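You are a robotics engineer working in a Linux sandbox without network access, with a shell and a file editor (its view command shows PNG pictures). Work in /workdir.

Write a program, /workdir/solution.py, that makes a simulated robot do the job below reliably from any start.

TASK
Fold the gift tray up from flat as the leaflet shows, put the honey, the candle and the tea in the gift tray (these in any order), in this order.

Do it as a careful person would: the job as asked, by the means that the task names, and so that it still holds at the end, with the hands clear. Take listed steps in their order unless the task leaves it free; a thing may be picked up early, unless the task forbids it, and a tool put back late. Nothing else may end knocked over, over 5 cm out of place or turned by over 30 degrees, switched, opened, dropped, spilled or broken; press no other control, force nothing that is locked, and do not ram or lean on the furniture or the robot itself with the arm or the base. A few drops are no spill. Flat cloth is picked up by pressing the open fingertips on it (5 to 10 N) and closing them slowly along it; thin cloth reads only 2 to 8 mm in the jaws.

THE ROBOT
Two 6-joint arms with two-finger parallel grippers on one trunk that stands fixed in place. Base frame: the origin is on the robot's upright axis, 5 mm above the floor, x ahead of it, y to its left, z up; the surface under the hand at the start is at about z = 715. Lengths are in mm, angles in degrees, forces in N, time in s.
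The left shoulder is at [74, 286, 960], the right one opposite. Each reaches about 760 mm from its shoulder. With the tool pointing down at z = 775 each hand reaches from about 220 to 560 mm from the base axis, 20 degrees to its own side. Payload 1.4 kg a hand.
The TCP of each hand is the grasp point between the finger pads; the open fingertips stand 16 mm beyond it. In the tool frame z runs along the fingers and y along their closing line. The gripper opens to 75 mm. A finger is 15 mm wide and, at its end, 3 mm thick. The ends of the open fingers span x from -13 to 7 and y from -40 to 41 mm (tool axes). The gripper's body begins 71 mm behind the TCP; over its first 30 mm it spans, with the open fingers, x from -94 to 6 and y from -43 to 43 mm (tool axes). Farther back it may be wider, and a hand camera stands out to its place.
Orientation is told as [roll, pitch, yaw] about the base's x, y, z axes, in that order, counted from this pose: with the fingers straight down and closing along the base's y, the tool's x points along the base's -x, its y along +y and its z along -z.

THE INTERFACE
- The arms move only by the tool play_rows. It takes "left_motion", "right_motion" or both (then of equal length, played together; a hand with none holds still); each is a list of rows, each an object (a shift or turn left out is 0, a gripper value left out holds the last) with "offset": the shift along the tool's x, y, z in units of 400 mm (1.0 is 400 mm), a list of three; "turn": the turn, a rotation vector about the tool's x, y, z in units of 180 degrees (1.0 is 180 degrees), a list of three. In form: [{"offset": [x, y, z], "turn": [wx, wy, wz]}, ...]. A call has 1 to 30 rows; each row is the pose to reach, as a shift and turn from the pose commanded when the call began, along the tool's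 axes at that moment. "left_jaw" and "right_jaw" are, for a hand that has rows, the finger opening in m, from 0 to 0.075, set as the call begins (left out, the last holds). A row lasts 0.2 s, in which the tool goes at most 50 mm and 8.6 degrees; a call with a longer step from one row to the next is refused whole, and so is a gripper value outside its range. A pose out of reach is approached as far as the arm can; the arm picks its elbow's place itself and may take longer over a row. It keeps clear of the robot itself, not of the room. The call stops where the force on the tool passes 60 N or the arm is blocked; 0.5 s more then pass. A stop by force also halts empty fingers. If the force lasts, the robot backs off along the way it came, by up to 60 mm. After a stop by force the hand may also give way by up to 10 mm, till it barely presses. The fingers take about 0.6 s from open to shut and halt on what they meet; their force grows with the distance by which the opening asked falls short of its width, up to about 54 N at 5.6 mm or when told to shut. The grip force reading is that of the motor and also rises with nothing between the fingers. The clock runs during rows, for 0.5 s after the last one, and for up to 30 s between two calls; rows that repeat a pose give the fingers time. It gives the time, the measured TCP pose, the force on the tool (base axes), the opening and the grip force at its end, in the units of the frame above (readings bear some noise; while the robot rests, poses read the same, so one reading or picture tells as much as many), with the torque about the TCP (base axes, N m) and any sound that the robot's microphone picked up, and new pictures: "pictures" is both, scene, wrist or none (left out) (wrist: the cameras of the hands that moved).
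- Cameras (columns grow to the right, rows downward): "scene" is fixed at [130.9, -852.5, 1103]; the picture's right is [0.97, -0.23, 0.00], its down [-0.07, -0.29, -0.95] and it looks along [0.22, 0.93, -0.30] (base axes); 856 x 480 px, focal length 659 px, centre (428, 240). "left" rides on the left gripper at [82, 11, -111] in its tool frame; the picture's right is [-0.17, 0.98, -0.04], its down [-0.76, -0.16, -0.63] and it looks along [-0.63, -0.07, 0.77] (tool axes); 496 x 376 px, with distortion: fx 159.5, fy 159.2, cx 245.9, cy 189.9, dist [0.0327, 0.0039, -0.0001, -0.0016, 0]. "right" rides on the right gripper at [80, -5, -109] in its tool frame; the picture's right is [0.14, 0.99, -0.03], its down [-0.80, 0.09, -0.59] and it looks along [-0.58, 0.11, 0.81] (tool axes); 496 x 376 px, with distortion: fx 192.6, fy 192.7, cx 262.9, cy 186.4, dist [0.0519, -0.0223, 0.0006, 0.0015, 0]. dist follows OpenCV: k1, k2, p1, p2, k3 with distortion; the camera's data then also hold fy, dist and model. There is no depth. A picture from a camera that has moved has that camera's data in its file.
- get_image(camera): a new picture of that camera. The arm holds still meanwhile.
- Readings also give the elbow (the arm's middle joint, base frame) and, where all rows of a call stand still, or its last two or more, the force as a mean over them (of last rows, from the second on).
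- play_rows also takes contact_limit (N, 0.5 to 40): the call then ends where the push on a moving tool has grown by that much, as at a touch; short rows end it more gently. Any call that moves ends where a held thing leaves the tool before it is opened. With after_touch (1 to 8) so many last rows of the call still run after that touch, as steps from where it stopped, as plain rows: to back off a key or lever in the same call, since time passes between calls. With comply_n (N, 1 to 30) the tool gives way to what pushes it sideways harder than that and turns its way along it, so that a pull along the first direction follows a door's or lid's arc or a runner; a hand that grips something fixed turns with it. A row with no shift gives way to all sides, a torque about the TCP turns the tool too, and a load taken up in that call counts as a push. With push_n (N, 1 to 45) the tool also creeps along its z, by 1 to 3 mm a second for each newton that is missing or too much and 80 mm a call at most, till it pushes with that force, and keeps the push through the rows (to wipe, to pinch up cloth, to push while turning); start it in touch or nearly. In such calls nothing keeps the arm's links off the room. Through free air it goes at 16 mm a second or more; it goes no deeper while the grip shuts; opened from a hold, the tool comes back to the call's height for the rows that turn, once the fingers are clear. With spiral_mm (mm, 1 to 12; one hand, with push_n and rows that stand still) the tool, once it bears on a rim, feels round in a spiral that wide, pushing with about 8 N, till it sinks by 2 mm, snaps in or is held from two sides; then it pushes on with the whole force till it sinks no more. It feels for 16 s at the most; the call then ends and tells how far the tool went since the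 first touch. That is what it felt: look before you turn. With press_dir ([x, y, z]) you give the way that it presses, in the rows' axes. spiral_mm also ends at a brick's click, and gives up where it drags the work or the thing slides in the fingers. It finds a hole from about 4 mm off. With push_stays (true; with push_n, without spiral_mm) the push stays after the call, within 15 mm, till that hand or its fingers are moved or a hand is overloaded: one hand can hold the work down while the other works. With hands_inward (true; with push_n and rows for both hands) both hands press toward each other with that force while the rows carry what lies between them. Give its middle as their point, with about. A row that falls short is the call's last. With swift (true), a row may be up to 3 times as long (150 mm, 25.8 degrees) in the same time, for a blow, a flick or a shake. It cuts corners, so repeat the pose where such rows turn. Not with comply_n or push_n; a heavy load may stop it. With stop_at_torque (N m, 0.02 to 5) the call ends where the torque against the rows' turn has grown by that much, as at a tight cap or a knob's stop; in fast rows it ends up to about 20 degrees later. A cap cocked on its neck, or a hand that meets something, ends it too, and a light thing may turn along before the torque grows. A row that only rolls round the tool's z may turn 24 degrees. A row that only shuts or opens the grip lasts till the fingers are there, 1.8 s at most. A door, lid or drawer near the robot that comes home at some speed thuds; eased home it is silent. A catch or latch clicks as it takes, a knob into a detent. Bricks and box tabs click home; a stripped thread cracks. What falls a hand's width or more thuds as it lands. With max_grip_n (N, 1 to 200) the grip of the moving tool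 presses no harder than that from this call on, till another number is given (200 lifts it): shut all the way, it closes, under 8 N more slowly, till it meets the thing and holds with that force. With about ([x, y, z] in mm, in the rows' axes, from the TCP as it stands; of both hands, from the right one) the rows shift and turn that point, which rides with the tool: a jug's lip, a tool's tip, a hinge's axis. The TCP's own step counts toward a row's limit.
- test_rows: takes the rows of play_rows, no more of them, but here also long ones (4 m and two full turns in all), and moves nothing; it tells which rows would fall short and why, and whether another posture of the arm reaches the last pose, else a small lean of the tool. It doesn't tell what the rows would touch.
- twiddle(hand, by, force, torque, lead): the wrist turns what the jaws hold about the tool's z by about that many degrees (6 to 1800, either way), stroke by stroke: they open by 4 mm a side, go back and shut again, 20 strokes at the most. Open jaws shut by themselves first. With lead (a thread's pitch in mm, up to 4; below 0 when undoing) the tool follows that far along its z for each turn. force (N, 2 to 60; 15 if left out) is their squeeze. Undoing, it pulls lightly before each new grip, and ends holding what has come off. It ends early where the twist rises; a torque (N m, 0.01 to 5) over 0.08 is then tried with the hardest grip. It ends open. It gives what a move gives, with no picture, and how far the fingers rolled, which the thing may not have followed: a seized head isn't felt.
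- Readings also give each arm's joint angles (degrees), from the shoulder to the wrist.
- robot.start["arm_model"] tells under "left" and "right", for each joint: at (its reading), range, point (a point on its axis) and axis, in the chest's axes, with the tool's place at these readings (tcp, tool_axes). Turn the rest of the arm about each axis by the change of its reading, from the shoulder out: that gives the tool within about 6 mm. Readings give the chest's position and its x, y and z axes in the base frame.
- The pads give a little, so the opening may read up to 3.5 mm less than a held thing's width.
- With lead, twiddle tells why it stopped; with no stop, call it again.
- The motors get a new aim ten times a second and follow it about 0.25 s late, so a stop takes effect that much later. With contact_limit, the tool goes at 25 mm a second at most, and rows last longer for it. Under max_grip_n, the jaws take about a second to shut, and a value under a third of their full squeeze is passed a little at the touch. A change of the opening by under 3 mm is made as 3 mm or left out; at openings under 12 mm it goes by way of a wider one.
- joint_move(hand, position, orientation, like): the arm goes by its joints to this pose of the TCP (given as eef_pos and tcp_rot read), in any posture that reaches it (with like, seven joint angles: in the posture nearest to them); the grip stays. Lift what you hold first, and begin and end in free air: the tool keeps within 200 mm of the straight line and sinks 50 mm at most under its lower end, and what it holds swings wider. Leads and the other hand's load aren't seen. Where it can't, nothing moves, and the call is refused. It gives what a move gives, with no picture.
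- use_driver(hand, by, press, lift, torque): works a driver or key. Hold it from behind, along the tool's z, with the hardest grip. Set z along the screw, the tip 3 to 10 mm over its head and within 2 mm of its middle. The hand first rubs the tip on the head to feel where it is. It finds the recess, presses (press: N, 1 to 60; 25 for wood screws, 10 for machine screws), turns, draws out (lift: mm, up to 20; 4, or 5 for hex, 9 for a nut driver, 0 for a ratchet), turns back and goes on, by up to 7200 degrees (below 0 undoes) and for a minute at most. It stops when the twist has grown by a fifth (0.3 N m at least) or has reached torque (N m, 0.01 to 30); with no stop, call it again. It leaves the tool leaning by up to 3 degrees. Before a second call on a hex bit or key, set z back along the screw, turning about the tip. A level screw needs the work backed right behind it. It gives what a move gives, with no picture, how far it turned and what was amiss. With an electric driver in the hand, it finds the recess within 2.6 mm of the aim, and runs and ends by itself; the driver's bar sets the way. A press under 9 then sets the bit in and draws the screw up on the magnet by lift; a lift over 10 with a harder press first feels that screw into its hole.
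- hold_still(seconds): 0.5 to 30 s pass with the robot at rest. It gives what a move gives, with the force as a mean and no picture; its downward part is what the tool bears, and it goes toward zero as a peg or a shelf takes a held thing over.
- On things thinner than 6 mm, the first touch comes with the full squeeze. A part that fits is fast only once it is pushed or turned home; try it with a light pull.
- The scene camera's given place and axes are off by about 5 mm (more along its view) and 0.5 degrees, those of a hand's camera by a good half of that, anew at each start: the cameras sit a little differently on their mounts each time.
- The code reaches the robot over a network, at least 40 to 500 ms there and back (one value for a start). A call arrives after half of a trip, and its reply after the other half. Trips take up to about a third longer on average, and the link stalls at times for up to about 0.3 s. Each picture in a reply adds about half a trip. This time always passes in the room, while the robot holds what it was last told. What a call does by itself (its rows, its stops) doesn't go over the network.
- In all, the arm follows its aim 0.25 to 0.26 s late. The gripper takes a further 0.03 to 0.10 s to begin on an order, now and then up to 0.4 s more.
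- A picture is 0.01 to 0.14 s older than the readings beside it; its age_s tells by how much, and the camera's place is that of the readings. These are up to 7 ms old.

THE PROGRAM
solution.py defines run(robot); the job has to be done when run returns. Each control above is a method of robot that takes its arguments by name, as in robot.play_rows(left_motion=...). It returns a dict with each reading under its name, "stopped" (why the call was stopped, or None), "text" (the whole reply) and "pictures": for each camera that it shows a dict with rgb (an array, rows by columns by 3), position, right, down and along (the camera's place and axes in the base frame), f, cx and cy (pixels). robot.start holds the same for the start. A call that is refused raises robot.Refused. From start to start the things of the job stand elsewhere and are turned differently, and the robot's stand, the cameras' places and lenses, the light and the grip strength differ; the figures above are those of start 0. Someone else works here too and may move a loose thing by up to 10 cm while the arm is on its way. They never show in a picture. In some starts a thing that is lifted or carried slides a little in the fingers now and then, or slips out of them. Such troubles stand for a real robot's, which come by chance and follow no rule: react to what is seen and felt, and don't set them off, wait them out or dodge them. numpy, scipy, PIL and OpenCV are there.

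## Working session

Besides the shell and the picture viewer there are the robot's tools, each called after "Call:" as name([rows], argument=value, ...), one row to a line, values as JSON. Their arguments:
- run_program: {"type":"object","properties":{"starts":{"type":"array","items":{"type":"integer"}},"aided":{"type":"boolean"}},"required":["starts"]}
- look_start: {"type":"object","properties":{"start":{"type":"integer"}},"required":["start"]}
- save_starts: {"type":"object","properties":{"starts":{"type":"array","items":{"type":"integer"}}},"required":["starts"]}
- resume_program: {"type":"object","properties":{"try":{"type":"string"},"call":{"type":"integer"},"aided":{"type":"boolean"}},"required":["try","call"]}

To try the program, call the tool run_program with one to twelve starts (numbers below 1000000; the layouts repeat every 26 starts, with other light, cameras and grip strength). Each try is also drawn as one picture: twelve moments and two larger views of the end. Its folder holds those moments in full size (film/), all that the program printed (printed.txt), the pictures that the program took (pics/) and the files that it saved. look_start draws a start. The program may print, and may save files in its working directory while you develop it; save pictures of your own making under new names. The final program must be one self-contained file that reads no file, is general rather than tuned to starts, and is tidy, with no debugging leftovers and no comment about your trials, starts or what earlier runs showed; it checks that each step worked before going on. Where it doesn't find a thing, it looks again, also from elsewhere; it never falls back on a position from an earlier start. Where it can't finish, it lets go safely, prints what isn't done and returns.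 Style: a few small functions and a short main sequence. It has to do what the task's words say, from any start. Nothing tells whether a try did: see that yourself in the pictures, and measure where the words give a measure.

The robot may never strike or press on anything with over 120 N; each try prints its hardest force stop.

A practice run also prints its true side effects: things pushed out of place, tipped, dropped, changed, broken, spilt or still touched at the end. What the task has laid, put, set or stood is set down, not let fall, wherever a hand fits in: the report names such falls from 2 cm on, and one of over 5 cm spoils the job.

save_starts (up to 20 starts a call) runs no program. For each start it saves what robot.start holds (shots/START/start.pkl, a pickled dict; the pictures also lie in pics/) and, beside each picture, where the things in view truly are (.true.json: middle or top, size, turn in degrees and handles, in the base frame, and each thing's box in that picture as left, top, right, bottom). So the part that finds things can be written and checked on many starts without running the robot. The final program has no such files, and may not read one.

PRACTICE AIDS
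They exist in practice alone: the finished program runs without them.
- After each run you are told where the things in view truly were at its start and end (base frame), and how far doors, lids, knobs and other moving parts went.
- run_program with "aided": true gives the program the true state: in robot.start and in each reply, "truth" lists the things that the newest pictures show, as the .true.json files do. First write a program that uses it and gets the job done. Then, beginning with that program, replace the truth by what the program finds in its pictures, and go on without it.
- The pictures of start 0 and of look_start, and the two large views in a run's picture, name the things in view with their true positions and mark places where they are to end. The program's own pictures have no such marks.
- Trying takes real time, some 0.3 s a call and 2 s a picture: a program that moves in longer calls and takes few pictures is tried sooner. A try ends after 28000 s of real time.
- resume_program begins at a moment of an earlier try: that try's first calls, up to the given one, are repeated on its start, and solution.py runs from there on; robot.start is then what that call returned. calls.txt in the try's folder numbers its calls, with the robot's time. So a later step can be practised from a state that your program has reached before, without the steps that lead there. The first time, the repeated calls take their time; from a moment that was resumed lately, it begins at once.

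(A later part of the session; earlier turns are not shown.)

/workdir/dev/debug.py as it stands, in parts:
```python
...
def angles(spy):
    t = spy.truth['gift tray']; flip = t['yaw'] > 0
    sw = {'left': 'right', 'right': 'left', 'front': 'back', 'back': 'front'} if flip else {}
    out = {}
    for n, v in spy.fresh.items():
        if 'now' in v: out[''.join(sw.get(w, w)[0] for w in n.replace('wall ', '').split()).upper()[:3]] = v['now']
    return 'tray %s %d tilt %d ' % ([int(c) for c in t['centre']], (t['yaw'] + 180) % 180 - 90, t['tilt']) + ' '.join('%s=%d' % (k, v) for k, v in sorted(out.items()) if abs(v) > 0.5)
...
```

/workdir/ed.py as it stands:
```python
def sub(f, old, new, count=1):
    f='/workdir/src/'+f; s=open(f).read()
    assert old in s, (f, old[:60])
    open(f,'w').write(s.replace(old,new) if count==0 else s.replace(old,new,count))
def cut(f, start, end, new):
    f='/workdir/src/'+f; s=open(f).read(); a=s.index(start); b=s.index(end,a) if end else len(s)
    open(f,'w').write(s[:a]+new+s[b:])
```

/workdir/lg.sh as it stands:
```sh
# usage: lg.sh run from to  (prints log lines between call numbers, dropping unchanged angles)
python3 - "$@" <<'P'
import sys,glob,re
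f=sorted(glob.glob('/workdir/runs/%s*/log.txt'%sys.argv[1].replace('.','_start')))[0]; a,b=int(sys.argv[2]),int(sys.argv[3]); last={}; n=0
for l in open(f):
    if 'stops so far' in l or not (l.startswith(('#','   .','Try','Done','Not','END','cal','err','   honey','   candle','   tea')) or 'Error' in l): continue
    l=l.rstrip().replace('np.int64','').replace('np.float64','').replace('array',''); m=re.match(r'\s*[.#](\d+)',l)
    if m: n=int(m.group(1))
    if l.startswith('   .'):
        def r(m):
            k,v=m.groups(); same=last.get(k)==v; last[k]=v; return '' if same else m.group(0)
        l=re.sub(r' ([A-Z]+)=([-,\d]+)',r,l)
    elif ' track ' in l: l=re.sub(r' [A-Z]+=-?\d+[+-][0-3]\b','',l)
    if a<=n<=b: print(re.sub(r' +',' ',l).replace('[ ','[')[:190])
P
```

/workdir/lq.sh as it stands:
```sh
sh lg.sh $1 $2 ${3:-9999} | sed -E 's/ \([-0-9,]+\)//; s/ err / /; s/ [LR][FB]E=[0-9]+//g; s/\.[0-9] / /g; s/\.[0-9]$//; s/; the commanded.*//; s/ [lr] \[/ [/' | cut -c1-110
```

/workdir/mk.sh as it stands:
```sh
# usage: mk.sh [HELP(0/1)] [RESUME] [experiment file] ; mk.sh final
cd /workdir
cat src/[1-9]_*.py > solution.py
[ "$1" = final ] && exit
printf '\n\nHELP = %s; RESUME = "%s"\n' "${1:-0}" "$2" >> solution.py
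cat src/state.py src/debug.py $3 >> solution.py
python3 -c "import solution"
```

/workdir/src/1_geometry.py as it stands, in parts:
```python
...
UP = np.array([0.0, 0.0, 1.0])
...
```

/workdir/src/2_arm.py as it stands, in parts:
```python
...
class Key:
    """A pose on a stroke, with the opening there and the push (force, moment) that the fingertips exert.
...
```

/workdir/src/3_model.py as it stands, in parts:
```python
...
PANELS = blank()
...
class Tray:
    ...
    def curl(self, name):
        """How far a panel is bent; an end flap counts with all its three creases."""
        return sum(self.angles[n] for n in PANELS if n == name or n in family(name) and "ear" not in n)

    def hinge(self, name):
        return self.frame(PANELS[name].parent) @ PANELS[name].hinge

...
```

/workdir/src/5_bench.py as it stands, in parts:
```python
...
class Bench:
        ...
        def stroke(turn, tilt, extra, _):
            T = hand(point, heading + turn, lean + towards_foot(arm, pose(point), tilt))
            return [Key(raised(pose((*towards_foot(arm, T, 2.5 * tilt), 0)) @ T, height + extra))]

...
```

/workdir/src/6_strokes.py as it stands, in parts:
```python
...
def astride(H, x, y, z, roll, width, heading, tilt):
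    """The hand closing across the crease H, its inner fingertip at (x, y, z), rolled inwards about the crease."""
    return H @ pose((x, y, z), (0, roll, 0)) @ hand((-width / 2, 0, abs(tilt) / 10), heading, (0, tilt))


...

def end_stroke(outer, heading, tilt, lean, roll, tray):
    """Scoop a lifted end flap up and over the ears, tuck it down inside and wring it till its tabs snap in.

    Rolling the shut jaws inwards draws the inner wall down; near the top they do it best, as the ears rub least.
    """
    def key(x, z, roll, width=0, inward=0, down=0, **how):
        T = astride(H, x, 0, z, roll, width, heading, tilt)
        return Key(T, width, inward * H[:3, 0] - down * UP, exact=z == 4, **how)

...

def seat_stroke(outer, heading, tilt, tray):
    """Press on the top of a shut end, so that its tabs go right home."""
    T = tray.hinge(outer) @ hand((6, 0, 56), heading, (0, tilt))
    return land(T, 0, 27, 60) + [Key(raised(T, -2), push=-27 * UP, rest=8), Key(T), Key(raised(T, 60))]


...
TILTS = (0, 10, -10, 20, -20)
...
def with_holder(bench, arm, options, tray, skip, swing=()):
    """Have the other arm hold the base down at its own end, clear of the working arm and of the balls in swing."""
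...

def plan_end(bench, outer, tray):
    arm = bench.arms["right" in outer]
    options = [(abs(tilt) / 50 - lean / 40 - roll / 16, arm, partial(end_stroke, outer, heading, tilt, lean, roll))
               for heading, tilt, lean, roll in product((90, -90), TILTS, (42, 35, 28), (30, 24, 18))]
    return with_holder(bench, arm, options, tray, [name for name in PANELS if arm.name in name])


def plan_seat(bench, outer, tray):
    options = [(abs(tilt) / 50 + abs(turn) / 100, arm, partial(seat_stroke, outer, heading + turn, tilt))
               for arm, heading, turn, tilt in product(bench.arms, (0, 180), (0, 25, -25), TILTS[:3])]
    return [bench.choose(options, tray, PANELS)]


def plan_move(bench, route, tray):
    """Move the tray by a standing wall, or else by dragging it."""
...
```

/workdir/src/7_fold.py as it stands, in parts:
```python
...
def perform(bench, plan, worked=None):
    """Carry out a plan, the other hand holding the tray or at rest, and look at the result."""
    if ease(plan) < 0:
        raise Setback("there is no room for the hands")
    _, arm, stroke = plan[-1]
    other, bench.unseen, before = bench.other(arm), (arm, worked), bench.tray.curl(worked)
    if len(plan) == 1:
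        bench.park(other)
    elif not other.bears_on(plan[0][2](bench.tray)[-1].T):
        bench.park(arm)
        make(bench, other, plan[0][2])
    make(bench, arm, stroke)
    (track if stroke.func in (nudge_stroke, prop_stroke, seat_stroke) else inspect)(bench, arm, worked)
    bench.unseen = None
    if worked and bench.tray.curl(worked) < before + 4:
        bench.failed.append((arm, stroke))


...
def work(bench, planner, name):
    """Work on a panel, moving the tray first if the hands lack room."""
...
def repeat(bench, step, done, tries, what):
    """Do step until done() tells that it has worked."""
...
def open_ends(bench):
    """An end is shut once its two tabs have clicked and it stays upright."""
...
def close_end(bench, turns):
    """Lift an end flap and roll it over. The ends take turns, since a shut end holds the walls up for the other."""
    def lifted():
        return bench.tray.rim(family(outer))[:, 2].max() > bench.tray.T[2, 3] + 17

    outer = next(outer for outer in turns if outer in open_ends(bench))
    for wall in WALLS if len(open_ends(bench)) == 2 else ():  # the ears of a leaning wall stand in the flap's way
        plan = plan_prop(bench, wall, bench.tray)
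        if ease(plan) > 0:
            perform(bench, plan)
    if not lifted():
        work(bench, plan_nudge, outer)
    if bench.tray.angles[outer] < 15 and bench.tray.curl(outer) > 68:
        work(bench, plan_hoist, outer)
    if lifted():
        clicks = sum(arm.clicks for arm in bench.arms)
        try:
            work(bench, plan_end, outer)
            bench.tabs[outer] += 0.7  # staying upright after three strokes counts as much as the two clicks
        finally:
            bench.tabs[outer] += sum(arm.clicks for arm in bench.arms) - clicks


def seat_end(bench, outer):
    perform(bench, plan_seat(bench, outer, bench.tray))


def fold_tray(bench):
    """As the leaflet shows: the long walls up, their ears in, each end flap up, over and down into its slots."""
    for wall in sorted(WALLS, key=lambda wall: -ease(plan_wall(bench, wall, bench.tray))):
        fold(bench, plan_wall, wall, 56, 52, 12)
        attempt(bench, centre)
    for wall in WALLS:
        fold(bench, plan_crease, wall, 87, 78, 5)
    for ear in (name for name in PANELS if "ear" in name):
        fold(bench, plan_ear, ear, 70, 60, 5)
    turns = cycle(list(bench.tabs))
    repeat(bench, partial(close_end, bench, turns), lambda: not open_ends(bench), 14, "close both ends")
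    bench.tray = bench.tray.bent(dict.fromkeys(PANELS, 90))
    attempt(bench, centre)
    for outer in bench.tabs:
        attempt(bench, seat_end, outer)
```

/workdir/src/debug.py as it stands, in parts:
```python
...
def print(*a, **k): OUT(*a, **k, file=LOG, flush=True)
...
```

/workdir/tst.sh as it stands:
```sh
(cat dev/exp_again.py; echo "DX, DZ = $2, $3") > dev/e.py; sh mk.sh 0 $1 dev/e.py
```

```bash
cd /workdir && cat > lr.sh <<'E'
sh lq.sh "$@" | grep -E '[LR][OTI]=|TEXT|PLAN|Trying' | grep -v track | sed -E 's/\] \[[-0-9 ]+\]/]/' | cut -c1-100
E
sh lr.sh 114.41 466
```

```text
#466 t934 PLAN 1 l grip_stroke ['front wall', 0, -90, 0]
 .467 [-175 -390 215] F [2 -1 1] w 0 g 44 FW=88 BW=87 LO=89 LT=82 LI=96 RT=7 RI=35
#483 t982 PLAN 0 l hold_stroke [] + 0 r end_stroke ['right outer', -90, 10, 42, 30]
 .502 [-3 -190 26] F [0 -1 2] w 0 g 44 RO=1 RT=10 RI=41
 .503 [-2 -168 13] F [-2 -5 2] w 0 g 43 RO=4 RT=15 RI=52
 .504 [-1 -164 23] F [1 -5 -2] w 0 g 44 RO=14
 .505 [-2 -157 41] F [0 -4 -1] w 14 g 0 BW=86 RO=35 RT=17 RI=55
 .506 [0 -158 51] F [0 -1 -2] w 44 g 0 RO=51 RT=13 RI=45
 .507 [0 -138 65] F [0 -2 -1] w 44 g 0 BW=87 RO=63
 .508 [0 -119 70] F [-3 -4 0] w 44 g 0 RO=74
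 .509 [0 -101 64] F [-3 -3 2] w 44 g 0 RO=86 RT=14 RI=49
 .510 [0 -89 54] F [0 -6 4] w 40 g 1 RO=90 RT=18 RI=57
 .511 [1 -96 52] F [0 -14 13] w 26 g 4 RI=64
 .512 [3 -96 43] F [0 -14 21] w 27 g 10 RT=37 RI=91
 .513 [-1 -97 40] F [0 -12 32] w 28 g 17 RT=44 RI=88
 .515 [3 -95 40] F [-2 -13 10] w 28 g 16 RT=49 RI=83
 .516 [0 -93 46] F [1 -1 0] w 36 g 0 RT=28 RI=60
 .517 [1 -86 41] F [-3 -2 2] w 41 g 0 RT=35 RI=70
 .518 [3 -83 30] F [-3 -4 3] w 41 g 0 RT=42 RI=87
 .519 [4 -92 22] F [0 -1 4] w 27 g 1 RT=46 RI=105
 .520 [3 -94 15] F [-2 -6 0] w 39 g 2 RT=41 RI=110
 .521 [4 -101 18] F [4 1 -2] w 21 g 18 RT=44 RI=128
 .522 [3 -100 18] F [2 0 -3] w 11 g 23 RT=56 RI=123
 .523 [4 -100 19] F [4 3 1] w 8 g 24 BW=88 RT=57 RI=121
 .524 [4 -100 20] F [-2 -7 9] w 10 g 32 RT=59 RI=120
 .525 [4 -101 21] F [-1 -8 12] w 14 g 30 RT=60 RI=119
 .526 [4 -102 21] F [-3 -9 13] w 16 g 30 RT=61 RI=118
 .528 [3 -96 22] F [3 3 -1] w 27 g 0 RO=88 RT=50 RI=106
 .529 [2 -101 21] F [3 3 0] w 8 g 38 RO=90 RT=56 RI=123
 .530 [1 -100 22] F [-2 -7 8] w 10 g 32 RT=58 RI=120
 .531 [1 -101 24] F [-3 -8 13] w 13 g 31 RT=59 RI=119
 .532 [0 -102 21] F [0 -4 -1] w 13 g 32 RT=60
 .533 [1 -96 21] F [2 4 0] w 27 g 0 RO=88 RT=49 RI=107
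 .534 [0 -101 21] F [3 4 -1] w 74 g 0 RO=52 RT=33 RI=70
```

```bash
cd /workdir && cat > /tmp/e.py <<'E'
from ed import *
cut('6_strokes.py','def end_stroke','def seat_stroke','''def end_keys(H, heading, tilt, rows, wrings, grip):
    """Keys astride an end, from rows (x, z, roll, width, inward push, downward push); in wrings the jaws are shut.

    Rolling the shut jaws inwards draws the inner wall down, till its tabs snap into their slots.
    """
    def key(x, z, roll, width=0, inward=0, down=0, **how):
        T = astride(H, x, 0, z, roll, width, heading, tilt)
        return Key(T, width, inward * H[:3, 0] - down * UP, exact=z == 4, **how)

    keys = [key(*row) for row in rows]
    for i, wring in enumerate(wrings):
        keys += [key(*row, jaw=0, grip=grip, rest=2, spare=i > 0) for row in wring + [wring[-1][:4]]]
        keys += [key(15, wring[-1][1] + 1, 6, 28, spare=i > 0)]
    return keys + [key(41, 15, 0, 75), key(41, 90, 0, 75)]


def end_stroke(outer, heading, tilt, lean, tray):
    """Scoop a lifted end flap up and over the ears, tuck it down inside and wring it."""
    scoop = [(-122, 85, -12), (-122, 45, -12), (-122, 4, -12), (-102, 5, -20), (-82, 26, -lean),
             (-60, 12, -lean, 0, 2.5, 0.5), (-52, 28, -lean, 0, 2.2, 1.2), (-36, 46, -28, 15, 0.9, 1.2)]
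    over = [(-24, 63, -28, 45), (-10, 75, -28, 45), (8, 78, -28, 45), (24, 70, -24, 45), (33, 56, -20, 45)]
    tuck = [(37, 40, -12, 46), (36, 20, 0, 42), (25, 12, 0, 28), (27, 10, 16, 39)]
    wring = [(23, 11, 16, 34), (18, 12, 8, 25), (10, 13, 0, 12), (9, 12, 8, 15, 0, 5), (9, 12, 14, 20, 0, 9),
             (9, 12, 18, 23, 0, 10)]
    return end_keys(tray.hinge(outer), heading, tilt, scoop + over + tuck, [wring, wring[2:5]], 28)


def force_stroke(outer, heading, tilt, lean, roll, height, tray):
    """Raise an end that has sprung open again, press its stiff top crease down and wring it hard near the top."""
    scoop = [(-100, 85, -12), (-100, 45, -12), (-100, 4, -12), (-72, 6, -lean), (-50, 6, -lean), (-42, 20, -45),
             (-31, 34, -50)]
    over = [(-10, 59, -50, 65), (13, 74, -50, 65), (28, 66, -50, 48, 4), (20, 51, -50, 27, 9, 6)]
    press = [(20, 49, -50, 27, 11, down) for down in (20, 35, 35, 14)]
    tuck = [(21, 54, -50, 36, 3), (24, 42, -25, 29, 2), (19, height, 0, 27)]
    wring = [(9, height, a, 10 + a / 3, 0, 0.9 * a) for a in np.linspace(0, roll, 5)]
    return end_keys(tray.hinge(outer), heading, tilt, scoop + over + press + tuck, [wring], 200)


''')
cut('6_strokes.py','def plan_end','def plan_seat','''def plan_end(bench, outer, tray):
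    arm, variants = bench.arms["right" in outer], list(product((90, -90), TILTS, (42, 35, 28)))
    if tray.curl(outer) < 68 and tray.angles[outer] < 20:
        options = [(abs(tilt) / 50 - lean / 40, arm, partial(end_stroke, outer, heading, tilt, lean))
                   for heading, tilt, lean in variants]
    else:
        height = (37, 40, 34)[sum(stroke.func is force_stroke for _, stroke in bench.failed) % 3]
        options = [(abs(tilt) / 50 - lean / 40 - roll / 16, arm,
                    partial(force_stroke, outer, heading, tilt, lean, roll, height))
                   for (heading, tilt, lean), roll in product(variants, (30, 24, 18))]
    return with_holder(bench, arm, options, tray, [name for name in PANELS if arm.name in name])


''')
E
PYTHONPATH=. python3 /tmp/e.py; sh tst.sh 102_start41/s601 0 0
```

```text
(no output)
```

Call:
resume_program(try="102_start41", call=601, aided=true)

```text
start 41: the program ran to its end; ended at 1230 s after 34 calls; force stops 0; side effects: gift is still touched; picture: runs/115_start41/film.png
truly, at the start (base frame, mm): gift tray middle [394.0, 14.0, 712.0], turned 54.0 degrees; honey middle [486.0, 307.0, 742.0], turned 12.0 degrees; gift tray inside top [391.0, 17.0, 714.0], turned 54.0 degrees; candle middle [384.0, -331.0, 744.0], turned 59.0 degrees; tea middle [428.0, -244.0, 746.0], turned 23.0 degrees; gift tray back wall middle [319.0, 69.0, 712.0], turned to 0.0 degrees (shut 90.0, open 0.0); gift tray right back ear middle [396.0, 173.0, 712.0], turned to 0.0 degrees (shut 90.0, open 0.0); gift tray right outer wall middle [471.0, 119.0, 712.0], turned to 0.0 degrees (shut 90.0, open 0.0); gift tray left back ear middle [243.0, -36.0, 712.0], turned to 0.0 degrees (shut 90.0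, open 0.0); gift tray right wall top middle [488.0, 143.0, 712.0], turned to 0.0 degrees (shut 90.0, open 0.0); gift tray left outer wall middle [317.0, -91.0, 712.0], turned to 0.0 degrees (shut 90.0, open 0.0); gift tray left inner wall middle [282.0, -138.0, 712.0], turned to 0.0 degrees (shut 90.0, open 0.0); gift tray right inner wall middle [506.0, 167.0, 712.0], turned to 0.0 degrees (shut 90.0, open 0.0); gift tray left wall top middle [299.0, -115.0, 712.0], turned to 0.0 degrees (shut 90.0, open 0.0); gift tray front wall middle [469.0, -41.0, 712.0], turned to 0.0 degrees (shut 90.0, open 0.0); gift tray left front ear middle [391.0, -144.0, 712.0], turned to 0.0 degrees (shut 90.0, open 0.0)
truly, at the end (base frame, mm): gift tray middle [354.0, 73.0, 712.0], turned 87.0 degrees; honey middle [486.0, 307.0, 742.0], turned 12.0 degrees; gift tray inside top [350.0, 73.0, 714.0], turned 87.0 degrees; candle middle [384.0, -331.0, 744.0], turned 59.0 degrees; tea middle [428.0, -244.0, 746.0], turned 23.0 degrees; gift tray right inner wall middle [358.0, 169.0, 740.0], turned to 96.9 degrees (shut 90.0, open 0.0); gift tray right outer wall middle [358.0, 177.0, 739.0], turned to 89.5 degrees (shut 90.0, open 0.0); gift tray right wall top middle [358.0, 173.0, 766.0], turned to 82.2 degrees (shut 90.0, open 0.0); gift tray back wall middle [287.0, 76.0, 739.0], turned to 90.5 degrees (shut 90.0, open 0.0); gift tray left wall top middle [349.0, -27.0, 767.0], turned to 69.5 degrees (shut 90.0, open 0.0); gift tray front wall middle [420.0, 70.0, 739.0], turned to 89.2 degrees (shut 90.0, open 0.0); gift tray left inner wall middle [349.0, -23.0, 742.0], turned to 109.3 degrees (shut 90.0, open 0.0); gift tray left outer wall middle [349.0, -30.0, 739.0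], turned to 89.9 degrees (shut 90.0, open 0.0); gift tray left front ear middle [386.0, -29.0, 738.0], turned to 89.6 degrees (shut 90.0, open 0.0); leaflet middle [703.0, -13.0, 831.0], turned -106.0 degrees
truly, parts that move: gift tray back wall turns from 90 (shut) to 0 (open) degrees: 0 at the start, 0 to 90.5 on the way, 90.5 at the end; gift tray right back ear turns from 90 (shut) to 0 (open) degrees: 0 at the start, 0 to 0 on the way, 0 at the end; gift tray right outer wall turns from 90 (shut) to 0 (open) degrees: 0 at the start, 0 to 89.5 on the way, 89.5 at the end; gift tray left back ear turns from 90 (shut) to 0 (open) degrees: 0 at the start, 0 to 90.1 on the way, 89.6 at the end; gift tray right wall top turns from 90 (shut) to 0 (open) degrees: 0 at the start, 0 to 82.2 on the way, 82.2 at the end; gift tray left outer wall turns from 90 (shut) to 0 (open) degrees: 0 at the start, 0 to 90.6 on the way, 89.9 at the end; gift tray left inner wall turns from 90 (shut) to 0 (open) degrees: 0 at the start, 0 to 124.2 on the way, 109.3 at the end; gift tray right inner wall turns from 90 (shut) to 0 (open) degrees: 0 at the start, 0 to 96.9 on the way, 96.9 at the end
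END calls 635 time 1229.8 cpu 2
```

```bash
cd /workdir; sh lr.sh 115.41 601
```

```text
#601 t1178 PLAN 0 l hold_stroke [] + 0 r force_stroke ['right outer', -90, 0, 28, 18, 37]
 .602 [-1 -203 86] F [4 2 -1] w 0 g 38 FW=90 BW=89 LO=89 LT=82 LI=96 RO=52 RT=33 RI=78
 .613 [0 -136 34] F [2 -1 -2] w 0 g 39 RO=53
 .614 [0 -135 36] F [2 1 -2] w 65 g 0 RO=52
 .616 [2 -89 55] F [-2 -5 1] w 48 g 0 RO=90
 .617 [3 -96 39] F [-2 -11 7] w 26 g 1 RT=39 RI=87
 .618 [4 -94 38] F [1 -12 23] w 28 g 12 RT=61 RI=92
 .619 [2 -96 36] F [-1 -14 37] w 28 g 16 RO=89 RT=78 RI=89
 .620 [2 -96 36] F [-1 -14 37] w 28 g 16 RI=88
 .622 [1 -96 35] F [0 -1 -4] w 36 g 1 RO=83 RT=43 RI=79
 .623 [0 -91 38] F [-3 -4 0] w 29 g 0 RO=90 RI=78
 .624 [1 -97 40] F [-3 -4 0] w 26 g 1 RO=84 RT=47 RI=90
 .625 [2 -101 40] F [3 4 1] w 8 g 57 RO=90 RT=53 RI=124
 .626 [2 -100 41] F [-4 -6 5] w 8 g 57 RT=56 RI=122
 .627 [2 -99 42] F [-3 -6 9] w 9 g 58 RT=59 RI=120
 .628 [3 -99 43] F [-4 -8 14] w 10 g 58 RT=66 RI=113
 .629 [2 -101 44] F [-1 -5 20] w 12 g 58 RT=74 RI=105
 .631 [2 -101 43] F [3 3 -1] w 28 g 0 RO=89 RT=70 RI=108
 .633 [1 -97 95] F [0 0 -2] w 75 g 0 RT=69 RI=109
```

```bash
cd /workdir && cat src/5_look.py | sed -n '/^def track/,$p' | head -75
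```

```text
def track(bench, arm, worked=None, load=None):
    """Refit the tray to what the hand's camera sees now; worked names a panel that has been moved."""
    evidence = bench.tray_evidence(bench.view(arm.name, load=load))
    for reach in (0, 30, 120):
        tray = seek_tray(evidence, bench.tray, reach, reach // 4)
        for _ in range(2 if worked else 0):
            tray = fit_tray(evidence, seek_creases(evidence, tray, worked), (15, 15, 1, 0.3, 0.3, 6), {}, (4,))
        creases = {name: 8 if worked and name in family(worked) else 3
                   for name, angle in tray.angles.items() if angle % 90 or name == worked and name in WALLS}
        tray = fit_tray(evidence, tray, (15, 15, 1.5, 0.5, 0.5, 6), creases, (4, 2, 1))
        if tray_misfit(evidence, tray) < 0.08 + 0.08 * bool(bench.astray and not load):
            bench.tray = tray.moved(level(tray.T)).bent({n: max(0, tray.angles[n]) for n in PANELS if "ear" not in n})
            return
    raise Setback("the tray does not look as expected")


def inspect(bench, arm, worked=None):
    """Look at the tray from above, over the panel that has been worked on, and from higher up if need be."""
    tray = bench.tray
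    spot = apply(inv(tray.T), tray.hinge(worked)[:3, 3]) * (0.5, 0.8, 0) if worked else (0, 30 * arm.side, 0)
    for height, turn in ((130, 0), (180, 30), (180, -30)):
        bench.hover(arm, apply(tray.T, spot), height, bearing(tray.T[:3, 0]) + turn)
        with suppress(Setback):
            return track(bench, arm, worked)
        bench.park(bench.other(arm))
    raise Setback("the tray does not look as expected")
```

```bash
cd /workdir && cat > /tmp/e.py <<'E'
from ed import *
sub('7_fold.py','(nudge_stroke, prop_stroke, seat_stroke)','(nudge_stroke, prop_stroke)')
cut('7_fold.py','''    if lifted():
        clicks''','def fold_tray','''    if lifted():
        before = clicks()
        try:
            work(bench, plan_end, outer)
            if clicks() < before + 2 and bench.tray.angles[outer] > 72:
                work(bench, plan_seat, outer)
            bench.tabs[outer] += 0.7  # staying upright after three rounds counts as much as the two clicks
        finally:
            bench.tabs[outer] += clicks() - before


def seat_end(bench, outer):
    perform(bench, plan_seat(bench, outer, bench.tray))


''')
sub('7_fold.py','''    outer = next(outer for outer in turns''','''    def clicks():
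        return sum(arm.clicks for arm in bench.arms)

    outer = next(outer for outer in turns''')
E
PYTHONPATH=. python3 /tmp/e.py; cat > dev/exp_loop.py <<'E'
def experiment(b):
    turns = cycle(list(b.tabs))
    print(b.tabs)
    try: repeat(b, partial(close_end, b, turns), lambda: not open_ends(b), 4, "close both ends")
    except GivenUp as e: print('Not done', e)
E
sh mk.sh 0 102_start37/s638 dev/exp_loop.py
```

```text
(no output)
```

Call:
resume_program(try="102_start37", call=638, aided=true)

```text
start 37: the program ran to its end; ended at 1380 s after 161 calls; force stops 0; side effects: gift is still touched; gift right side is still touched; gift right roll is still touched; picture: runs/116_start37/film.png
truly, at the start (base frame, mm): gift tray middle [396.0, -99.0, 726.0], turned 83.0 degrees; honey middle [519.0, 111.0, 752.0], turned -177.0 degrees; gift tray inside top [392.0, -99.0, 727.0], turned 83.0 degrees; candle middle [243.0, -296.0, 762.0], turned -177.0 degrees; tea middle [332.0, -399.0, 760.0], turned 147.0 degrees; gift tray right back ear middle [320.0, 40.0, 726.0], turned to 0.0 degrees (shut 90.0, open 0.0); gift tray left back ear middle [289.0, -217.0, 726.0], turned to 0.0 degrees (shut 90.0, open 0.0); gift tray left inner wall middle [373.0, -287.0, 726.0], turned to 0.0 degrees (shut 90.0, open 0.0); gift tray left wall top middle [377.0, -258.0, 726.0], turned to 0.0 degrees (shut 90.0, open 0.0); gift tray left outer wall middle [380.0, -228.0, 726.0], turned to 0.0 degrees (shut 90.0, open 0.0); gift tray back wall middle [303.0, -88.0, 726.0], turned to 0.0 degrees (shut 90.0, open 0.0); gift tray right outer wall middle [411.0, 30.0, 726.0], turned to 0.0 degrees (shut 90.0, open 0.0); gift tray right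 wall top middle [415.0, 60.0, 726.0], turned to 0.0 degrees (shut 90.0, open 0.0); gift tray right inner wall middle [418.0, 89.0, 726.0], turned to 0.0 degrees (shut 90.0, open 0.0); gift tray left front ear middle [472.0, -239.0, 726.0], turned to 0.0 degrees (shut 90.0, open 0.0); gift tray right front ear middle [502.0, 19.0, 726.0], turned to 0.0 degrees (shut 90.0, open 0.0)
truly, at the end (base frame, mm): gift tray middle [391.0, -87.0, 726.0], turned 98.0 degrees; honey middle [519.0, 111.0, 752.0], turned -177.0 degrees; gift tray inside top [387.0, -87.0, 727.0], turned 98.0 degrees; candle middle [243.0, -296.0, 762.0], turned -177.0 degrees; tea middle [332.0, -399.0, 760.0], turned 147.0 degrees; gift tray right wall top middle [376.0, 12.0, 782.0], turned to 27.3 degrees (shut 90.0, open 0.0); gift tray left inner wall middle [405.0, -182.0, 753.0], turned to 95.6 degrees (shut 90.0, open 0.0); gift tray left outer wall middle [406.0, -189.0, 752.0], turned to 89.5 degrees (shut 90.0, open 0.0); gift tray right inner wall middle [377.0, 7.0, 759.0], turned to 143.3 degrees (shut 90.0, open 0.0); gift tray right outer wall middle [376.0, 14.0, 752.0], turned to 92.1 degrees (shut 90.0, open 0.0); gift tray left back ear middle [368.0, -191.0, 751.0], turned to 89.6 degrees (shut 90.0, open 0.0); gift tray left wall top middle [405.0, -186.0, 779.0], turned to 83.6 degrees (shut 90.0, open 0.0); gift tray left front ear middle [442.0, -180.0, 751.0], turned to 89.6 degrees (shut 90.0, open 0.0); gift tray right front ear middle [434.0, -7.0, 751.0], turned to 156.3 degrees (shut 90.0, open 0.0); gift tray right back ear middle [326.0, -23.0, 751.0], turned to 156.3 degrees (shut 90.0, open 0.0); gift tray back wall middle [325.0, -97.0, 752.0], turned to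 89.7 degrees (shut 90.0, open 0.0)
truly, parts that move: gift tray right back ear turns from 90 (shut) to 0 (open) degrees: 0 at the start, -62.9 to 166.7 on the way, 156.3 at the end; gift tray left back ear turns from 90 (shut) to 0 (open) degrees: 0 at the start, -62.9 to 153.1 on the way, 89.6 at the end; gift tray left inner wall turns from 90 (shut) to 0 (open) degrees: 0 at the start, -0.3 to 115.5 on the way, 95.6 at the end; gift tray left wall top turns from 90 (shut) to 0 (open) degrees: 0 at the start, 0 to 99.2 on the way, 83.6 at the end; gift tray left outer wall turns from 90 (shut) to 0 (open) degrees: 0 at the start, 0 to 90.6 on the way, 89.5 at the end; gift tray back wall turns from 90 (shut) to 0 (open) degrees: 0 at the start, 0 to 156.1 on the way, 89.7 at the end; gift tray right outer wall turns from 90 (shut) to 0 (open) degrees: 0 at the start, 0 to 92.3 on the way, 92.1 at the end; gift tray right wall top turns from 90 (shut) to 0 (open) degrees: 0 at the start, -12.2 to 70.7 on the way, 27.3 at the end
Trying again to close both ends: the left hand is held up above the place where it is to press
Trying again to close both ends: the left hand is held up above the place where it is to press
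Not done close both ends
END calls 799 time 1380.3 cpu 19
```

```bash
cd /workdir; sh lr.sh 116.37 638
```

```text
#638 t1141 PLAN 1 r hold_stroke [] + 0 l force_stroke ['left outer', 90, 10, 42, 18, 37]
 .639 [-1 204 85] F [3 -3 0] w 0 g 40 FW=89 BW=88 LO=51 LT=16 LI=76 RO=89 RT=83 RI=95
 .651 [-1 136 32] F [3 0 -2] w 65 g 0 LO=83
 .652 [1 109 50] F [0 0 -2] w 65 g 0 LO=51 LT=23
#653 TEXT stopped in row 3 (left hand): the held thing left the tool
 .654 [0 107 38] F [-1 12 4] w 47 g 11 LO=45 LT=6 LI=113
 .655 [0 102 36] F [1 13 11] w 43 g 57 LO=43 LT=-11 LI=133
 .656 [0 100 36] F [2 14 26] w 43 g 57 LT=-12
 .661 [2 88 41] F [-2 5 1] w 43 g 54 z2 tilt2 BW=90 LO=60 LT=-10
#662 TEXT stopped in row 6 (left hand): the held thing left the tool
 .663 [0 99 39] F [0 0 -2] w 27 g 0 LO=75 LT=22 LI=138
 .664 [1 98 40] F [3 -4 -1] w 5 g 58 LO=89 LT=25 LI=154
 .665 [0 95 39] F [-4 4 5] w 5 g 58 LO=91
 .666 [5 94 40] F [-3 6 10] w 5 g 58 LO=92
 .669 [9 95 47] F [4 1 2] w 7 g 59 z2 tilt2 LT=24 LI=155
 .670 [1 106 41] F [5 -4 0] w 27 g 0 LO=70 LT=23 LI=148
 .671 [0 99 30] F [3 -2 5] w 74 g 0 BW=91 LO=47 LI=145
 .672 [-1 100 92] F [0 0 -1] w 74 g 0 LO=44
#684 t1203 PLAN 0 r hold_stroke [] + 0 l force_stroke ['left outer', 90, 10, 42, 18, 37]
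 .697 [0 203 86] F [-3 2 0] w 0 g 39 LO=43 LI=144
 .704 [0 203 7] F [0 1 2] w 0 g 40 LO=42
 .705 [1 178 7] F [1 -1 1] w 0 g 39 LI=143
 .708 [-1 139 29] F [3 -1 -2] w 0 g 39 LO=44 LT=22
 .709 [-3 138 30] F [1 1 -3] w 65 g 0 LO=82 LT=19 LI=151
 .710 [-4 130 34] F [0 8 -3] w 65 g 0 LO=90 LI=153
 .711 [-4 121 37] F [-3 21 5] w 47 g 0 LO=92 LT=17 LI=152
 .712 [-4 114 43] F [1 22 14] w 26 g 0 LT=18 LI=151
 .714 [-9 113 40] F [4 20 42] w 28 g 8 LI=150
 .719 [-3 117 57] F [-1 8 8] w 25 g 0 LT=21 LI=147
Trying again to close both ends: the left hand is held up above the place where it is to press
 .723 [-1 140 108] F [0 0 -1] w 63 g 0 BW=90 LO=66 LT=22 LI=145
 .725 [-4 432 200] F [3 -1 1] w 63 g 0 LO=46
 .726 [-2 -55 4] F [0 2 -2] w 0 g 45 LO=45
 .728 [-139 -246 201] F [1 1 -2] w 0 g 45 LT=23
#730 t1274 PLAN 0 r hold_stroke [] + 0 l force_stroke ['left outer', 90, 10, 42, 18, 40]
 .743 [1 202 87] F [-4 2 1] w 0 g 43 LO=44
 .747 [-2 204 5] F [0 0 1] w 0 g 43 LI=144
 .749 [0 205 6] F [-2 2 1] w 0 g 43 LO=43
 .754 [-2 139 30] F [3 1 -1] w 0 g 43 LO=44
 .755 [-4 140 29] F [2 1 -4] w 65 g 0 LO=77 LT=19 LI=151
 .756 [-5 127 32] F [-1 5 -4] w 65 g 0 LO=91 LT=20 LI=152
 .757 [-5 119 35] F [-3 20 4] w 47 g 0 FW=89 LO=92 LT=18 LI=153
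 .758 [-4 112 41] F [1 21 14] w 26 g 0 LI=152
 .763 [-4 115 39] F [1 14 2] w 35 g 0 LI=151
 .765 [-4 117 55] F [-1 8 8] w 28 g 0 LT=21 LI=149
 .766 [-2 111 51] F [1 0 2] w 0 g 43 LO=84 LT=22 LI=146
 .767 [-3 112 39] F [-1 3 3] w 0 g 42 LO=88
 .768 [1 116 33] F [-2 6 6] w 0 g 43 LO=92 LT=25 LI=144
 .769 [7 119 33] F [-1 5 10] w 0 g 42 LT=27 LI=142
 .770 [14 119 33] F [-15 24 22] w 0 g 42 LT=45 LI=129
 .771 [13 122 34] F [-4 15 -1] w 0 g 42 LT=44 LI=126
 .772 [0 121 46] F [5 -1 0] w 27 g 0 LT=33 LI=133
 .773 [0 142 46] F [6 6 10] w 73 g 0 BW=89 LT=31 LI=135
 .774 [3 104 98] F [0 0 -1] w 74 g 0 LO=73 LT=29
 .775 [-1 83 128] F [3 -3 1] w 0 g 45 LO=72
#776 t1344 PLAN 1 r hold_stroke [] + 0 l force_stroke ['left outer', 90, 10, 42, 18, 34]
 .777 [-1 205 85] F [3 -2 -1] w 0 g 45 LO=63
 .779 [-2 204 85] F [1 -1 1] w 0 g 45 LO=61
 .780 [-2 204 46] F [0 1 2] w 0 g 45 LO=58 LI=136
 .781 [-4 205 6] F [0 0 2] w 0 g 45 LO=56
 .782 [-2 206 5] F [-3 3 2] w 0 g 44 LO=55
 .783 [1 202 6] F [-2 2 1] w 0 g 45 LO=53
 .784 [1 204 8] F [1 -1 -1] w 0 g 45 LO=50
 .785 [0 178 6] F [0 0 2] w 0 g 45 LO=42 LI=137
 .786 [3 152 8] F [-2 1 2] w 0 g 45 LO=41
 .788 [-1 139 29] F [4 1 -3] w 0 g 45 LO=43 LT=26 LI=139
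 .789 [-3 138 31] F [1 1 -2] w 65 g 0 LO=81 LT=22 LI=147
 .790 [-4 128 34] F [0 6 -4] w 65 g 0 LO=92 LT=23 LI=148
 .791 [-3 120 38] F [-3 21 5] w 47 g 0 LT=24 LI=147
 .792 [0 113 43] F [1 24 16] w 26 g 0 LI=146
 .797 [-1 116 42] F [1 14 4] w 35 g 0 LI=145
 .799 [0 117 57] F [-1 7 9] w 25 g 0 LT=27 LI=143
Trying again to close both ends: the left hand is held up above the place where it is to press
```

```bash
cd /workdir && sh lq.sh 116.37 648 655; echo; sh lq.sh 102.37 648 658; echo; sh lq.sh 115.41 612 617
```

```text
 .648 [4 150 8] [4 -4 0] F [-2 1 1] w 0 g 40
 .649 [-1 145 20] [-1 -1 -2] F [3 -1 -3] w 0 g 39
 .650 [-1 135 33] [-1 0 -3] F [3 -1 -3] w 0 g 39
 .651 [-1 136 32] [-1 1 -4] F [3 0 -2] w 65 g 0 LO=83
 .652 [1 109 50] [1 -3 -1] F [0 0 -2] w 65 g 0 LO=51 LT=23
#653 TEXT stopped in row 3 (left hand): the held thing left the tool
 .654 [0 107 38] [0 15 -12] F [-1 12 4] w 47 g 11 LO=45 LT=6 LI=113
 .654 [0 107 38] [0 15 -12] F [-1 12 4] w 47 g 11
 .655 [0 102 36] [0 9 -7] F [1 13 11] w 43 g 57 LO=43 LT=-11 LI=133

 .648 [1 149 9] [1 -4 2] F [-2 2 2] w 0 g 39
 .649 [0 147 20] [0 1 -2] F [-1 0 3] w 0 g 40
 .650 [-1 135 33] [-1 1 -3] F [2 -1 -2] w 0 g 39
 .651 [-2 135 32] [-2 1 -4] F [0 1 -2] w 55 g 0 LO=79
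 .652 [2 114 57] [2 -3 1] F [0 0 -2] w 55 g 0 LO=53 LT=18
 .653 [2 92 59] [2 0 0] F [0 2 -1] w 48 g 0 LO=84
 .654 [1 87 53] [1 0 1] F [-2 4 2] w 44 g 0 LO=89
 .655 [1 88 48] [1 -1 2] F [-2 3 1] w 41 g 0 LO=88 LT=24 LI=78
 .656 [1 87 39] [1 -2 3] F [-3 5 1] w 46 g 0 LO=83 LT=29 LI=89
 .657 [1 87 25] [1 -1 3] F [-2 3 3] w 41 g 0 LO=86 LT=35 LI=102
 .658 [3 94 16] [3 1 3] F [-1 1 3] w 27 g 0 LO=88 LT=39 LI=116

 .612 [1 -145 23] [1 0 1] F [1 1 2] w 0 g 38
 .613 [0 -136 34] [0 -2 -1] F [2 -1 -2] w 0 g 39 RO=53
 .614 [0 -135 36] [0 0 0] F [2 1 -2] w 65 g 0 RO=52
 .615 [2 -109 55] [2 2 4] F [0 0 -2] w 65 g 0
 .616 [2 -89 55] [2 2 6] F [-2 -5 1] w 48 g 0 RO=90
 .617 [3 -96 39] [3 -4 -3] F [-2 -11 7] w 26 g 1 RT=39 RI=87
```

```bash
cd /workdir && cat > /tmp/e.py <<'E'
from ed import *
sub('6_strokes.py','''    over = [(-10, 59, -50, 65), (13, 74, -50, 65), (28, 66, -50, 48, 4), (20, 51, -50, 27, 9, 6)]
    press = [(20, 49, -50, 27, 11, down) for down in (20, 35, 35, 14)]''','''    over = [(-13, 55, -50, 55), (4, 76, -50, 55), (28, 74, -44, 48), (29, 66, -50, 48, 4)]
    press = [(20, 51, -50, 27, 9, 6)] + [(20, 49, -50, 27, 11, down) for down in (20, 35, 35, 14)]''')
E
PYTHONPATH=. python3 /tmp/e.py; sh tst.sh 102_start37/s638 0 0
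```

```text
(no output)
```

Call:
resume_program(try="102_start37", call=638, aided=true)

```text
start 37: the program ran to its end; ended at 1192 s after 36 calls; force stops 0; side effects: gift is still touched; picture: runs/117_start37/film.png
truly, at the start (base frame, mm): gift tray middle [396.0, -99.0, 726.0], turned 83.0 degrees; honey middle [519.0, 111.0, 752.0], turned -177.0 degrees; gift tray inside top [392.0, -99.0, 727.0], turned 83.0 degrees; candle middle [243.0, -296.0, 762.0], turned -177.0 degrees; tea middle [332.0, -399.0, 760.0], turned 147.0 degrees; gift tray right back ear middle [320.0, 40.0, 726.0], turned to 0.0 degrees (shut 90.0, open 0.0); gift tray left back ear middle [289.0, -217.0, 726.0], turned to 0.0 degrees (shut 90.0, open 0.0); gift tray left inner wall middle [373.0, -287.0, 726.0], turned to 0.0 degrees (shut 90.0, open 0.0); gift tray left wall top middle [377.0, -258.0, 726.0], turned to 0.0 degrees (shut 90.0, open 0.0); gift tray left outer wall middle [380.0, -228.0, 726.0], turned to 0.0 degrees (shut 90.0, open 0.0); gift tray back wall middle [303.0, -88.0, 726.0], turned to 0.0 degrees (shut 90.0, open 0.0); gift tray right outer wall middle [411.0, 30.0, 726.0], turned to 0.0 degrees (shut 90.0, open 0.0); gift tray right wall top middle [415.0, 60.0, 726.0], turned to 0.0 degrees (shut 90.0, open 0.0); gift tray right inner wall middle [418.0, 89.0, 726.0], turned to 0.0 degrees (shut 90.0, open 0.0); gift tray left front ear middle [472.0, -239.0, 726.0], turned to 0.0 degrees (shut 90.0, open 0.0); gift tray right front ear middle [502.0, 19.0, 726.0], turned to 0.0 degrees (shut 90.0, open 0.0)
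truly, at the end (base frame, mm): gift tray middle [387.0, -78.0, 726.0], turned 99.0 degrees; honey middle [519.0, 111.0, 752.0], turned -177.0 degrees; gift tray inside top [383.0, -78.0, 727.0], turned 99.0 degrees; candle middle [243.0, -296.0, 762.0], turned -177.0 degrees; tea middle [332.0, -399.0, 760.0], turned 147.0 degrees; gift tray left inner wall middle [402.0, -173.0, 753.0], turned to 95.5 degrees (shut 90.0, open 0.0); gift tray left outer wall middle [403.0, -180.0, 752.0], turned to 89.5 degrees (shut 90.0, open 0.0); gift tray left wall top middle [402.0, -177.0, 779.0], turned to 83.6 degrees (shut 90.0, open 0.0); gift tray left back ear middle [366.0, -182.0, 751.0], turned to 89.6 degrees (shut 90.0, open 0.0); gift tray front wall middle [453.0, -67.0, 752.0], turned to 88.6 degrees (shut 90.0, open 0.0); gift tray right inner wall middle [370.0, 33.0, 782.0], turned to 76.7 degrees (shut 90.0, open 0.0); gift tray back wall middle [321.0, -88.0, 752.0], turned to 89.9 degrees (shut 90.0, open 0.0); gift tray right wall top middle [366.0, 57.0, 771.0], turned to 33.7 degrees (shut 90.0, open 0.0); gift tray right front ear middle [408.0, 29.0, 752.0], turned to 86.2 degrees (shut 90.0, open 0.0); gift tray right back ear middle [335.0, 16.0, 751.0], turned to 88.9 degrees (shut 90.0, open 0.0); gift tray right outer wall middle [368.0, 41.0, 747.0], turned to 51.9 degrees (shut 90.0, open 0.0)
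truly, parts that move: gift tray right back ear turns from 90 (shut) to 0 (open) degrees: 0 at the start, 0 to 90 on the way, 88.9 at the end; gift tray left back ear turns from 90 (shut) to 0 (open) degrees: 0 at the start, 0 to 89.6 on the way, 89.6 at the end; gift tray left inner wall turns from 90 (shut) to 0 (open) degrees: 0 at the start, 0 to 95.5 on the way, 95.5 at the end; gift tray left wall top turns from 90 (shut) to 0 (open) degrees: 0 at the start, 0 to 83.6 on the way, 83.6 at the end; gift tray left outer wall turns from 90 (shut) to 0 (open) degrees: 0 at the start, 0 to 89.5 on the way, 89.5 at the end; gift tray back wall turns from 90 (shut) to 0 (open) degrees: 0 at the start, 0 to 89.9 on the way, 89.9 at the end; gift tray right outer wall turns from 90 (shut) to 0 (open) degrees: 0 at the start, 0 to 90.6 on the way, 51.9 at the end; gift tray right wall top turns from 90 (shut) to 0 (open) degrees: 0 at the start, 0 to 69.9 on the way, 33.7 at the end
END calls 674 time 1192.1 cpu 4
```

```bash
cd /workdir; sh lr.sh 117.37 638
```

```text
#638 t1141 PLAN 1 r hold_stroke [] + 0 l force_stroke ['left outer', 90, 10, 42, 18, 37]
 .639 [0 204 85] F [3 -2 -1] w 0 g 40 FW=89 BW=88 LO=51 LT=16 LI=76 RO=89 RT=83 RI=95
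 .651 [-5 136 31] F [1 1 -2] w 55 g 0 LO=80
 .652 [-4 128 37] F [0 2 -7] w 55 g 0 LO=90
 .653 [1 95 57] F [-2 3 1] w 48 g 0 LO=82 LT=19
 .654 [1 92 49] F [-1 4 3] w 48 g 0 LO=90
 .655 [1 98 41] F [1 10 11] w 26 g 8 LT=28 LI=101
 .656 [1 96 41] F [1 11 26] w 26 g 10 LT=30 LI=102
 .657 [-3 97 35] F [4 11 39] w 26 g 53 LO=87 LT=64 LI=87
 .658 [-3 97 35] F [5 9 39] w 26 g 51 LO=86 LT=68 LI=78
 .659 [3 99 38] F [0 12 16] w 25 g 51 LT=69 LI=76
 .660 [4 97 35] F [2 1 -3] w 36 g 1 LT=39 LI=88
#661 TEXT stopped in row 3 (left hand): the held thing left the tool
 .662 [1 94 36] F [-2 4 1] w 30 g 1 LO=88 LT=41 LI=96
 .663 [-1 96 38] F [-3 4 0] w 25 g 1 LO=86 LT=44 LI=102
 .664 [2 102 38] F [3 -3 0] w 8 g 58 LO=90 LT=51 LI=125
 .665 [2 101 39] F [-3 8 5] w 8 g 58 LT=56 LI=122
 .666 [7 100 40] F [-2 7 9] w 9 g 59 LT=59 LI=120
 .667 [9 99 38] F [-1 10 12] w 11 g 59 LT=61 LI=117
 .668 [15 99 39] F [1 9 18] w 12 g 59 LT=63 LI=116
 .669 [12 99 51] F [8 -2 1] w 10 g 59 z5 tilt4 LT=58 LI=120
 .670 [-2 100 46] F [4 -5 1] w 28 g 0 LO=85 LT=40 LI=100
 .671 [-3 102 17] F [3 -4 0] w 74 g 0 LO=52 LT=33 LI=76
 .672 [-1 101 92] F [0 -1 -2] w 74 g 0 LO=51
```

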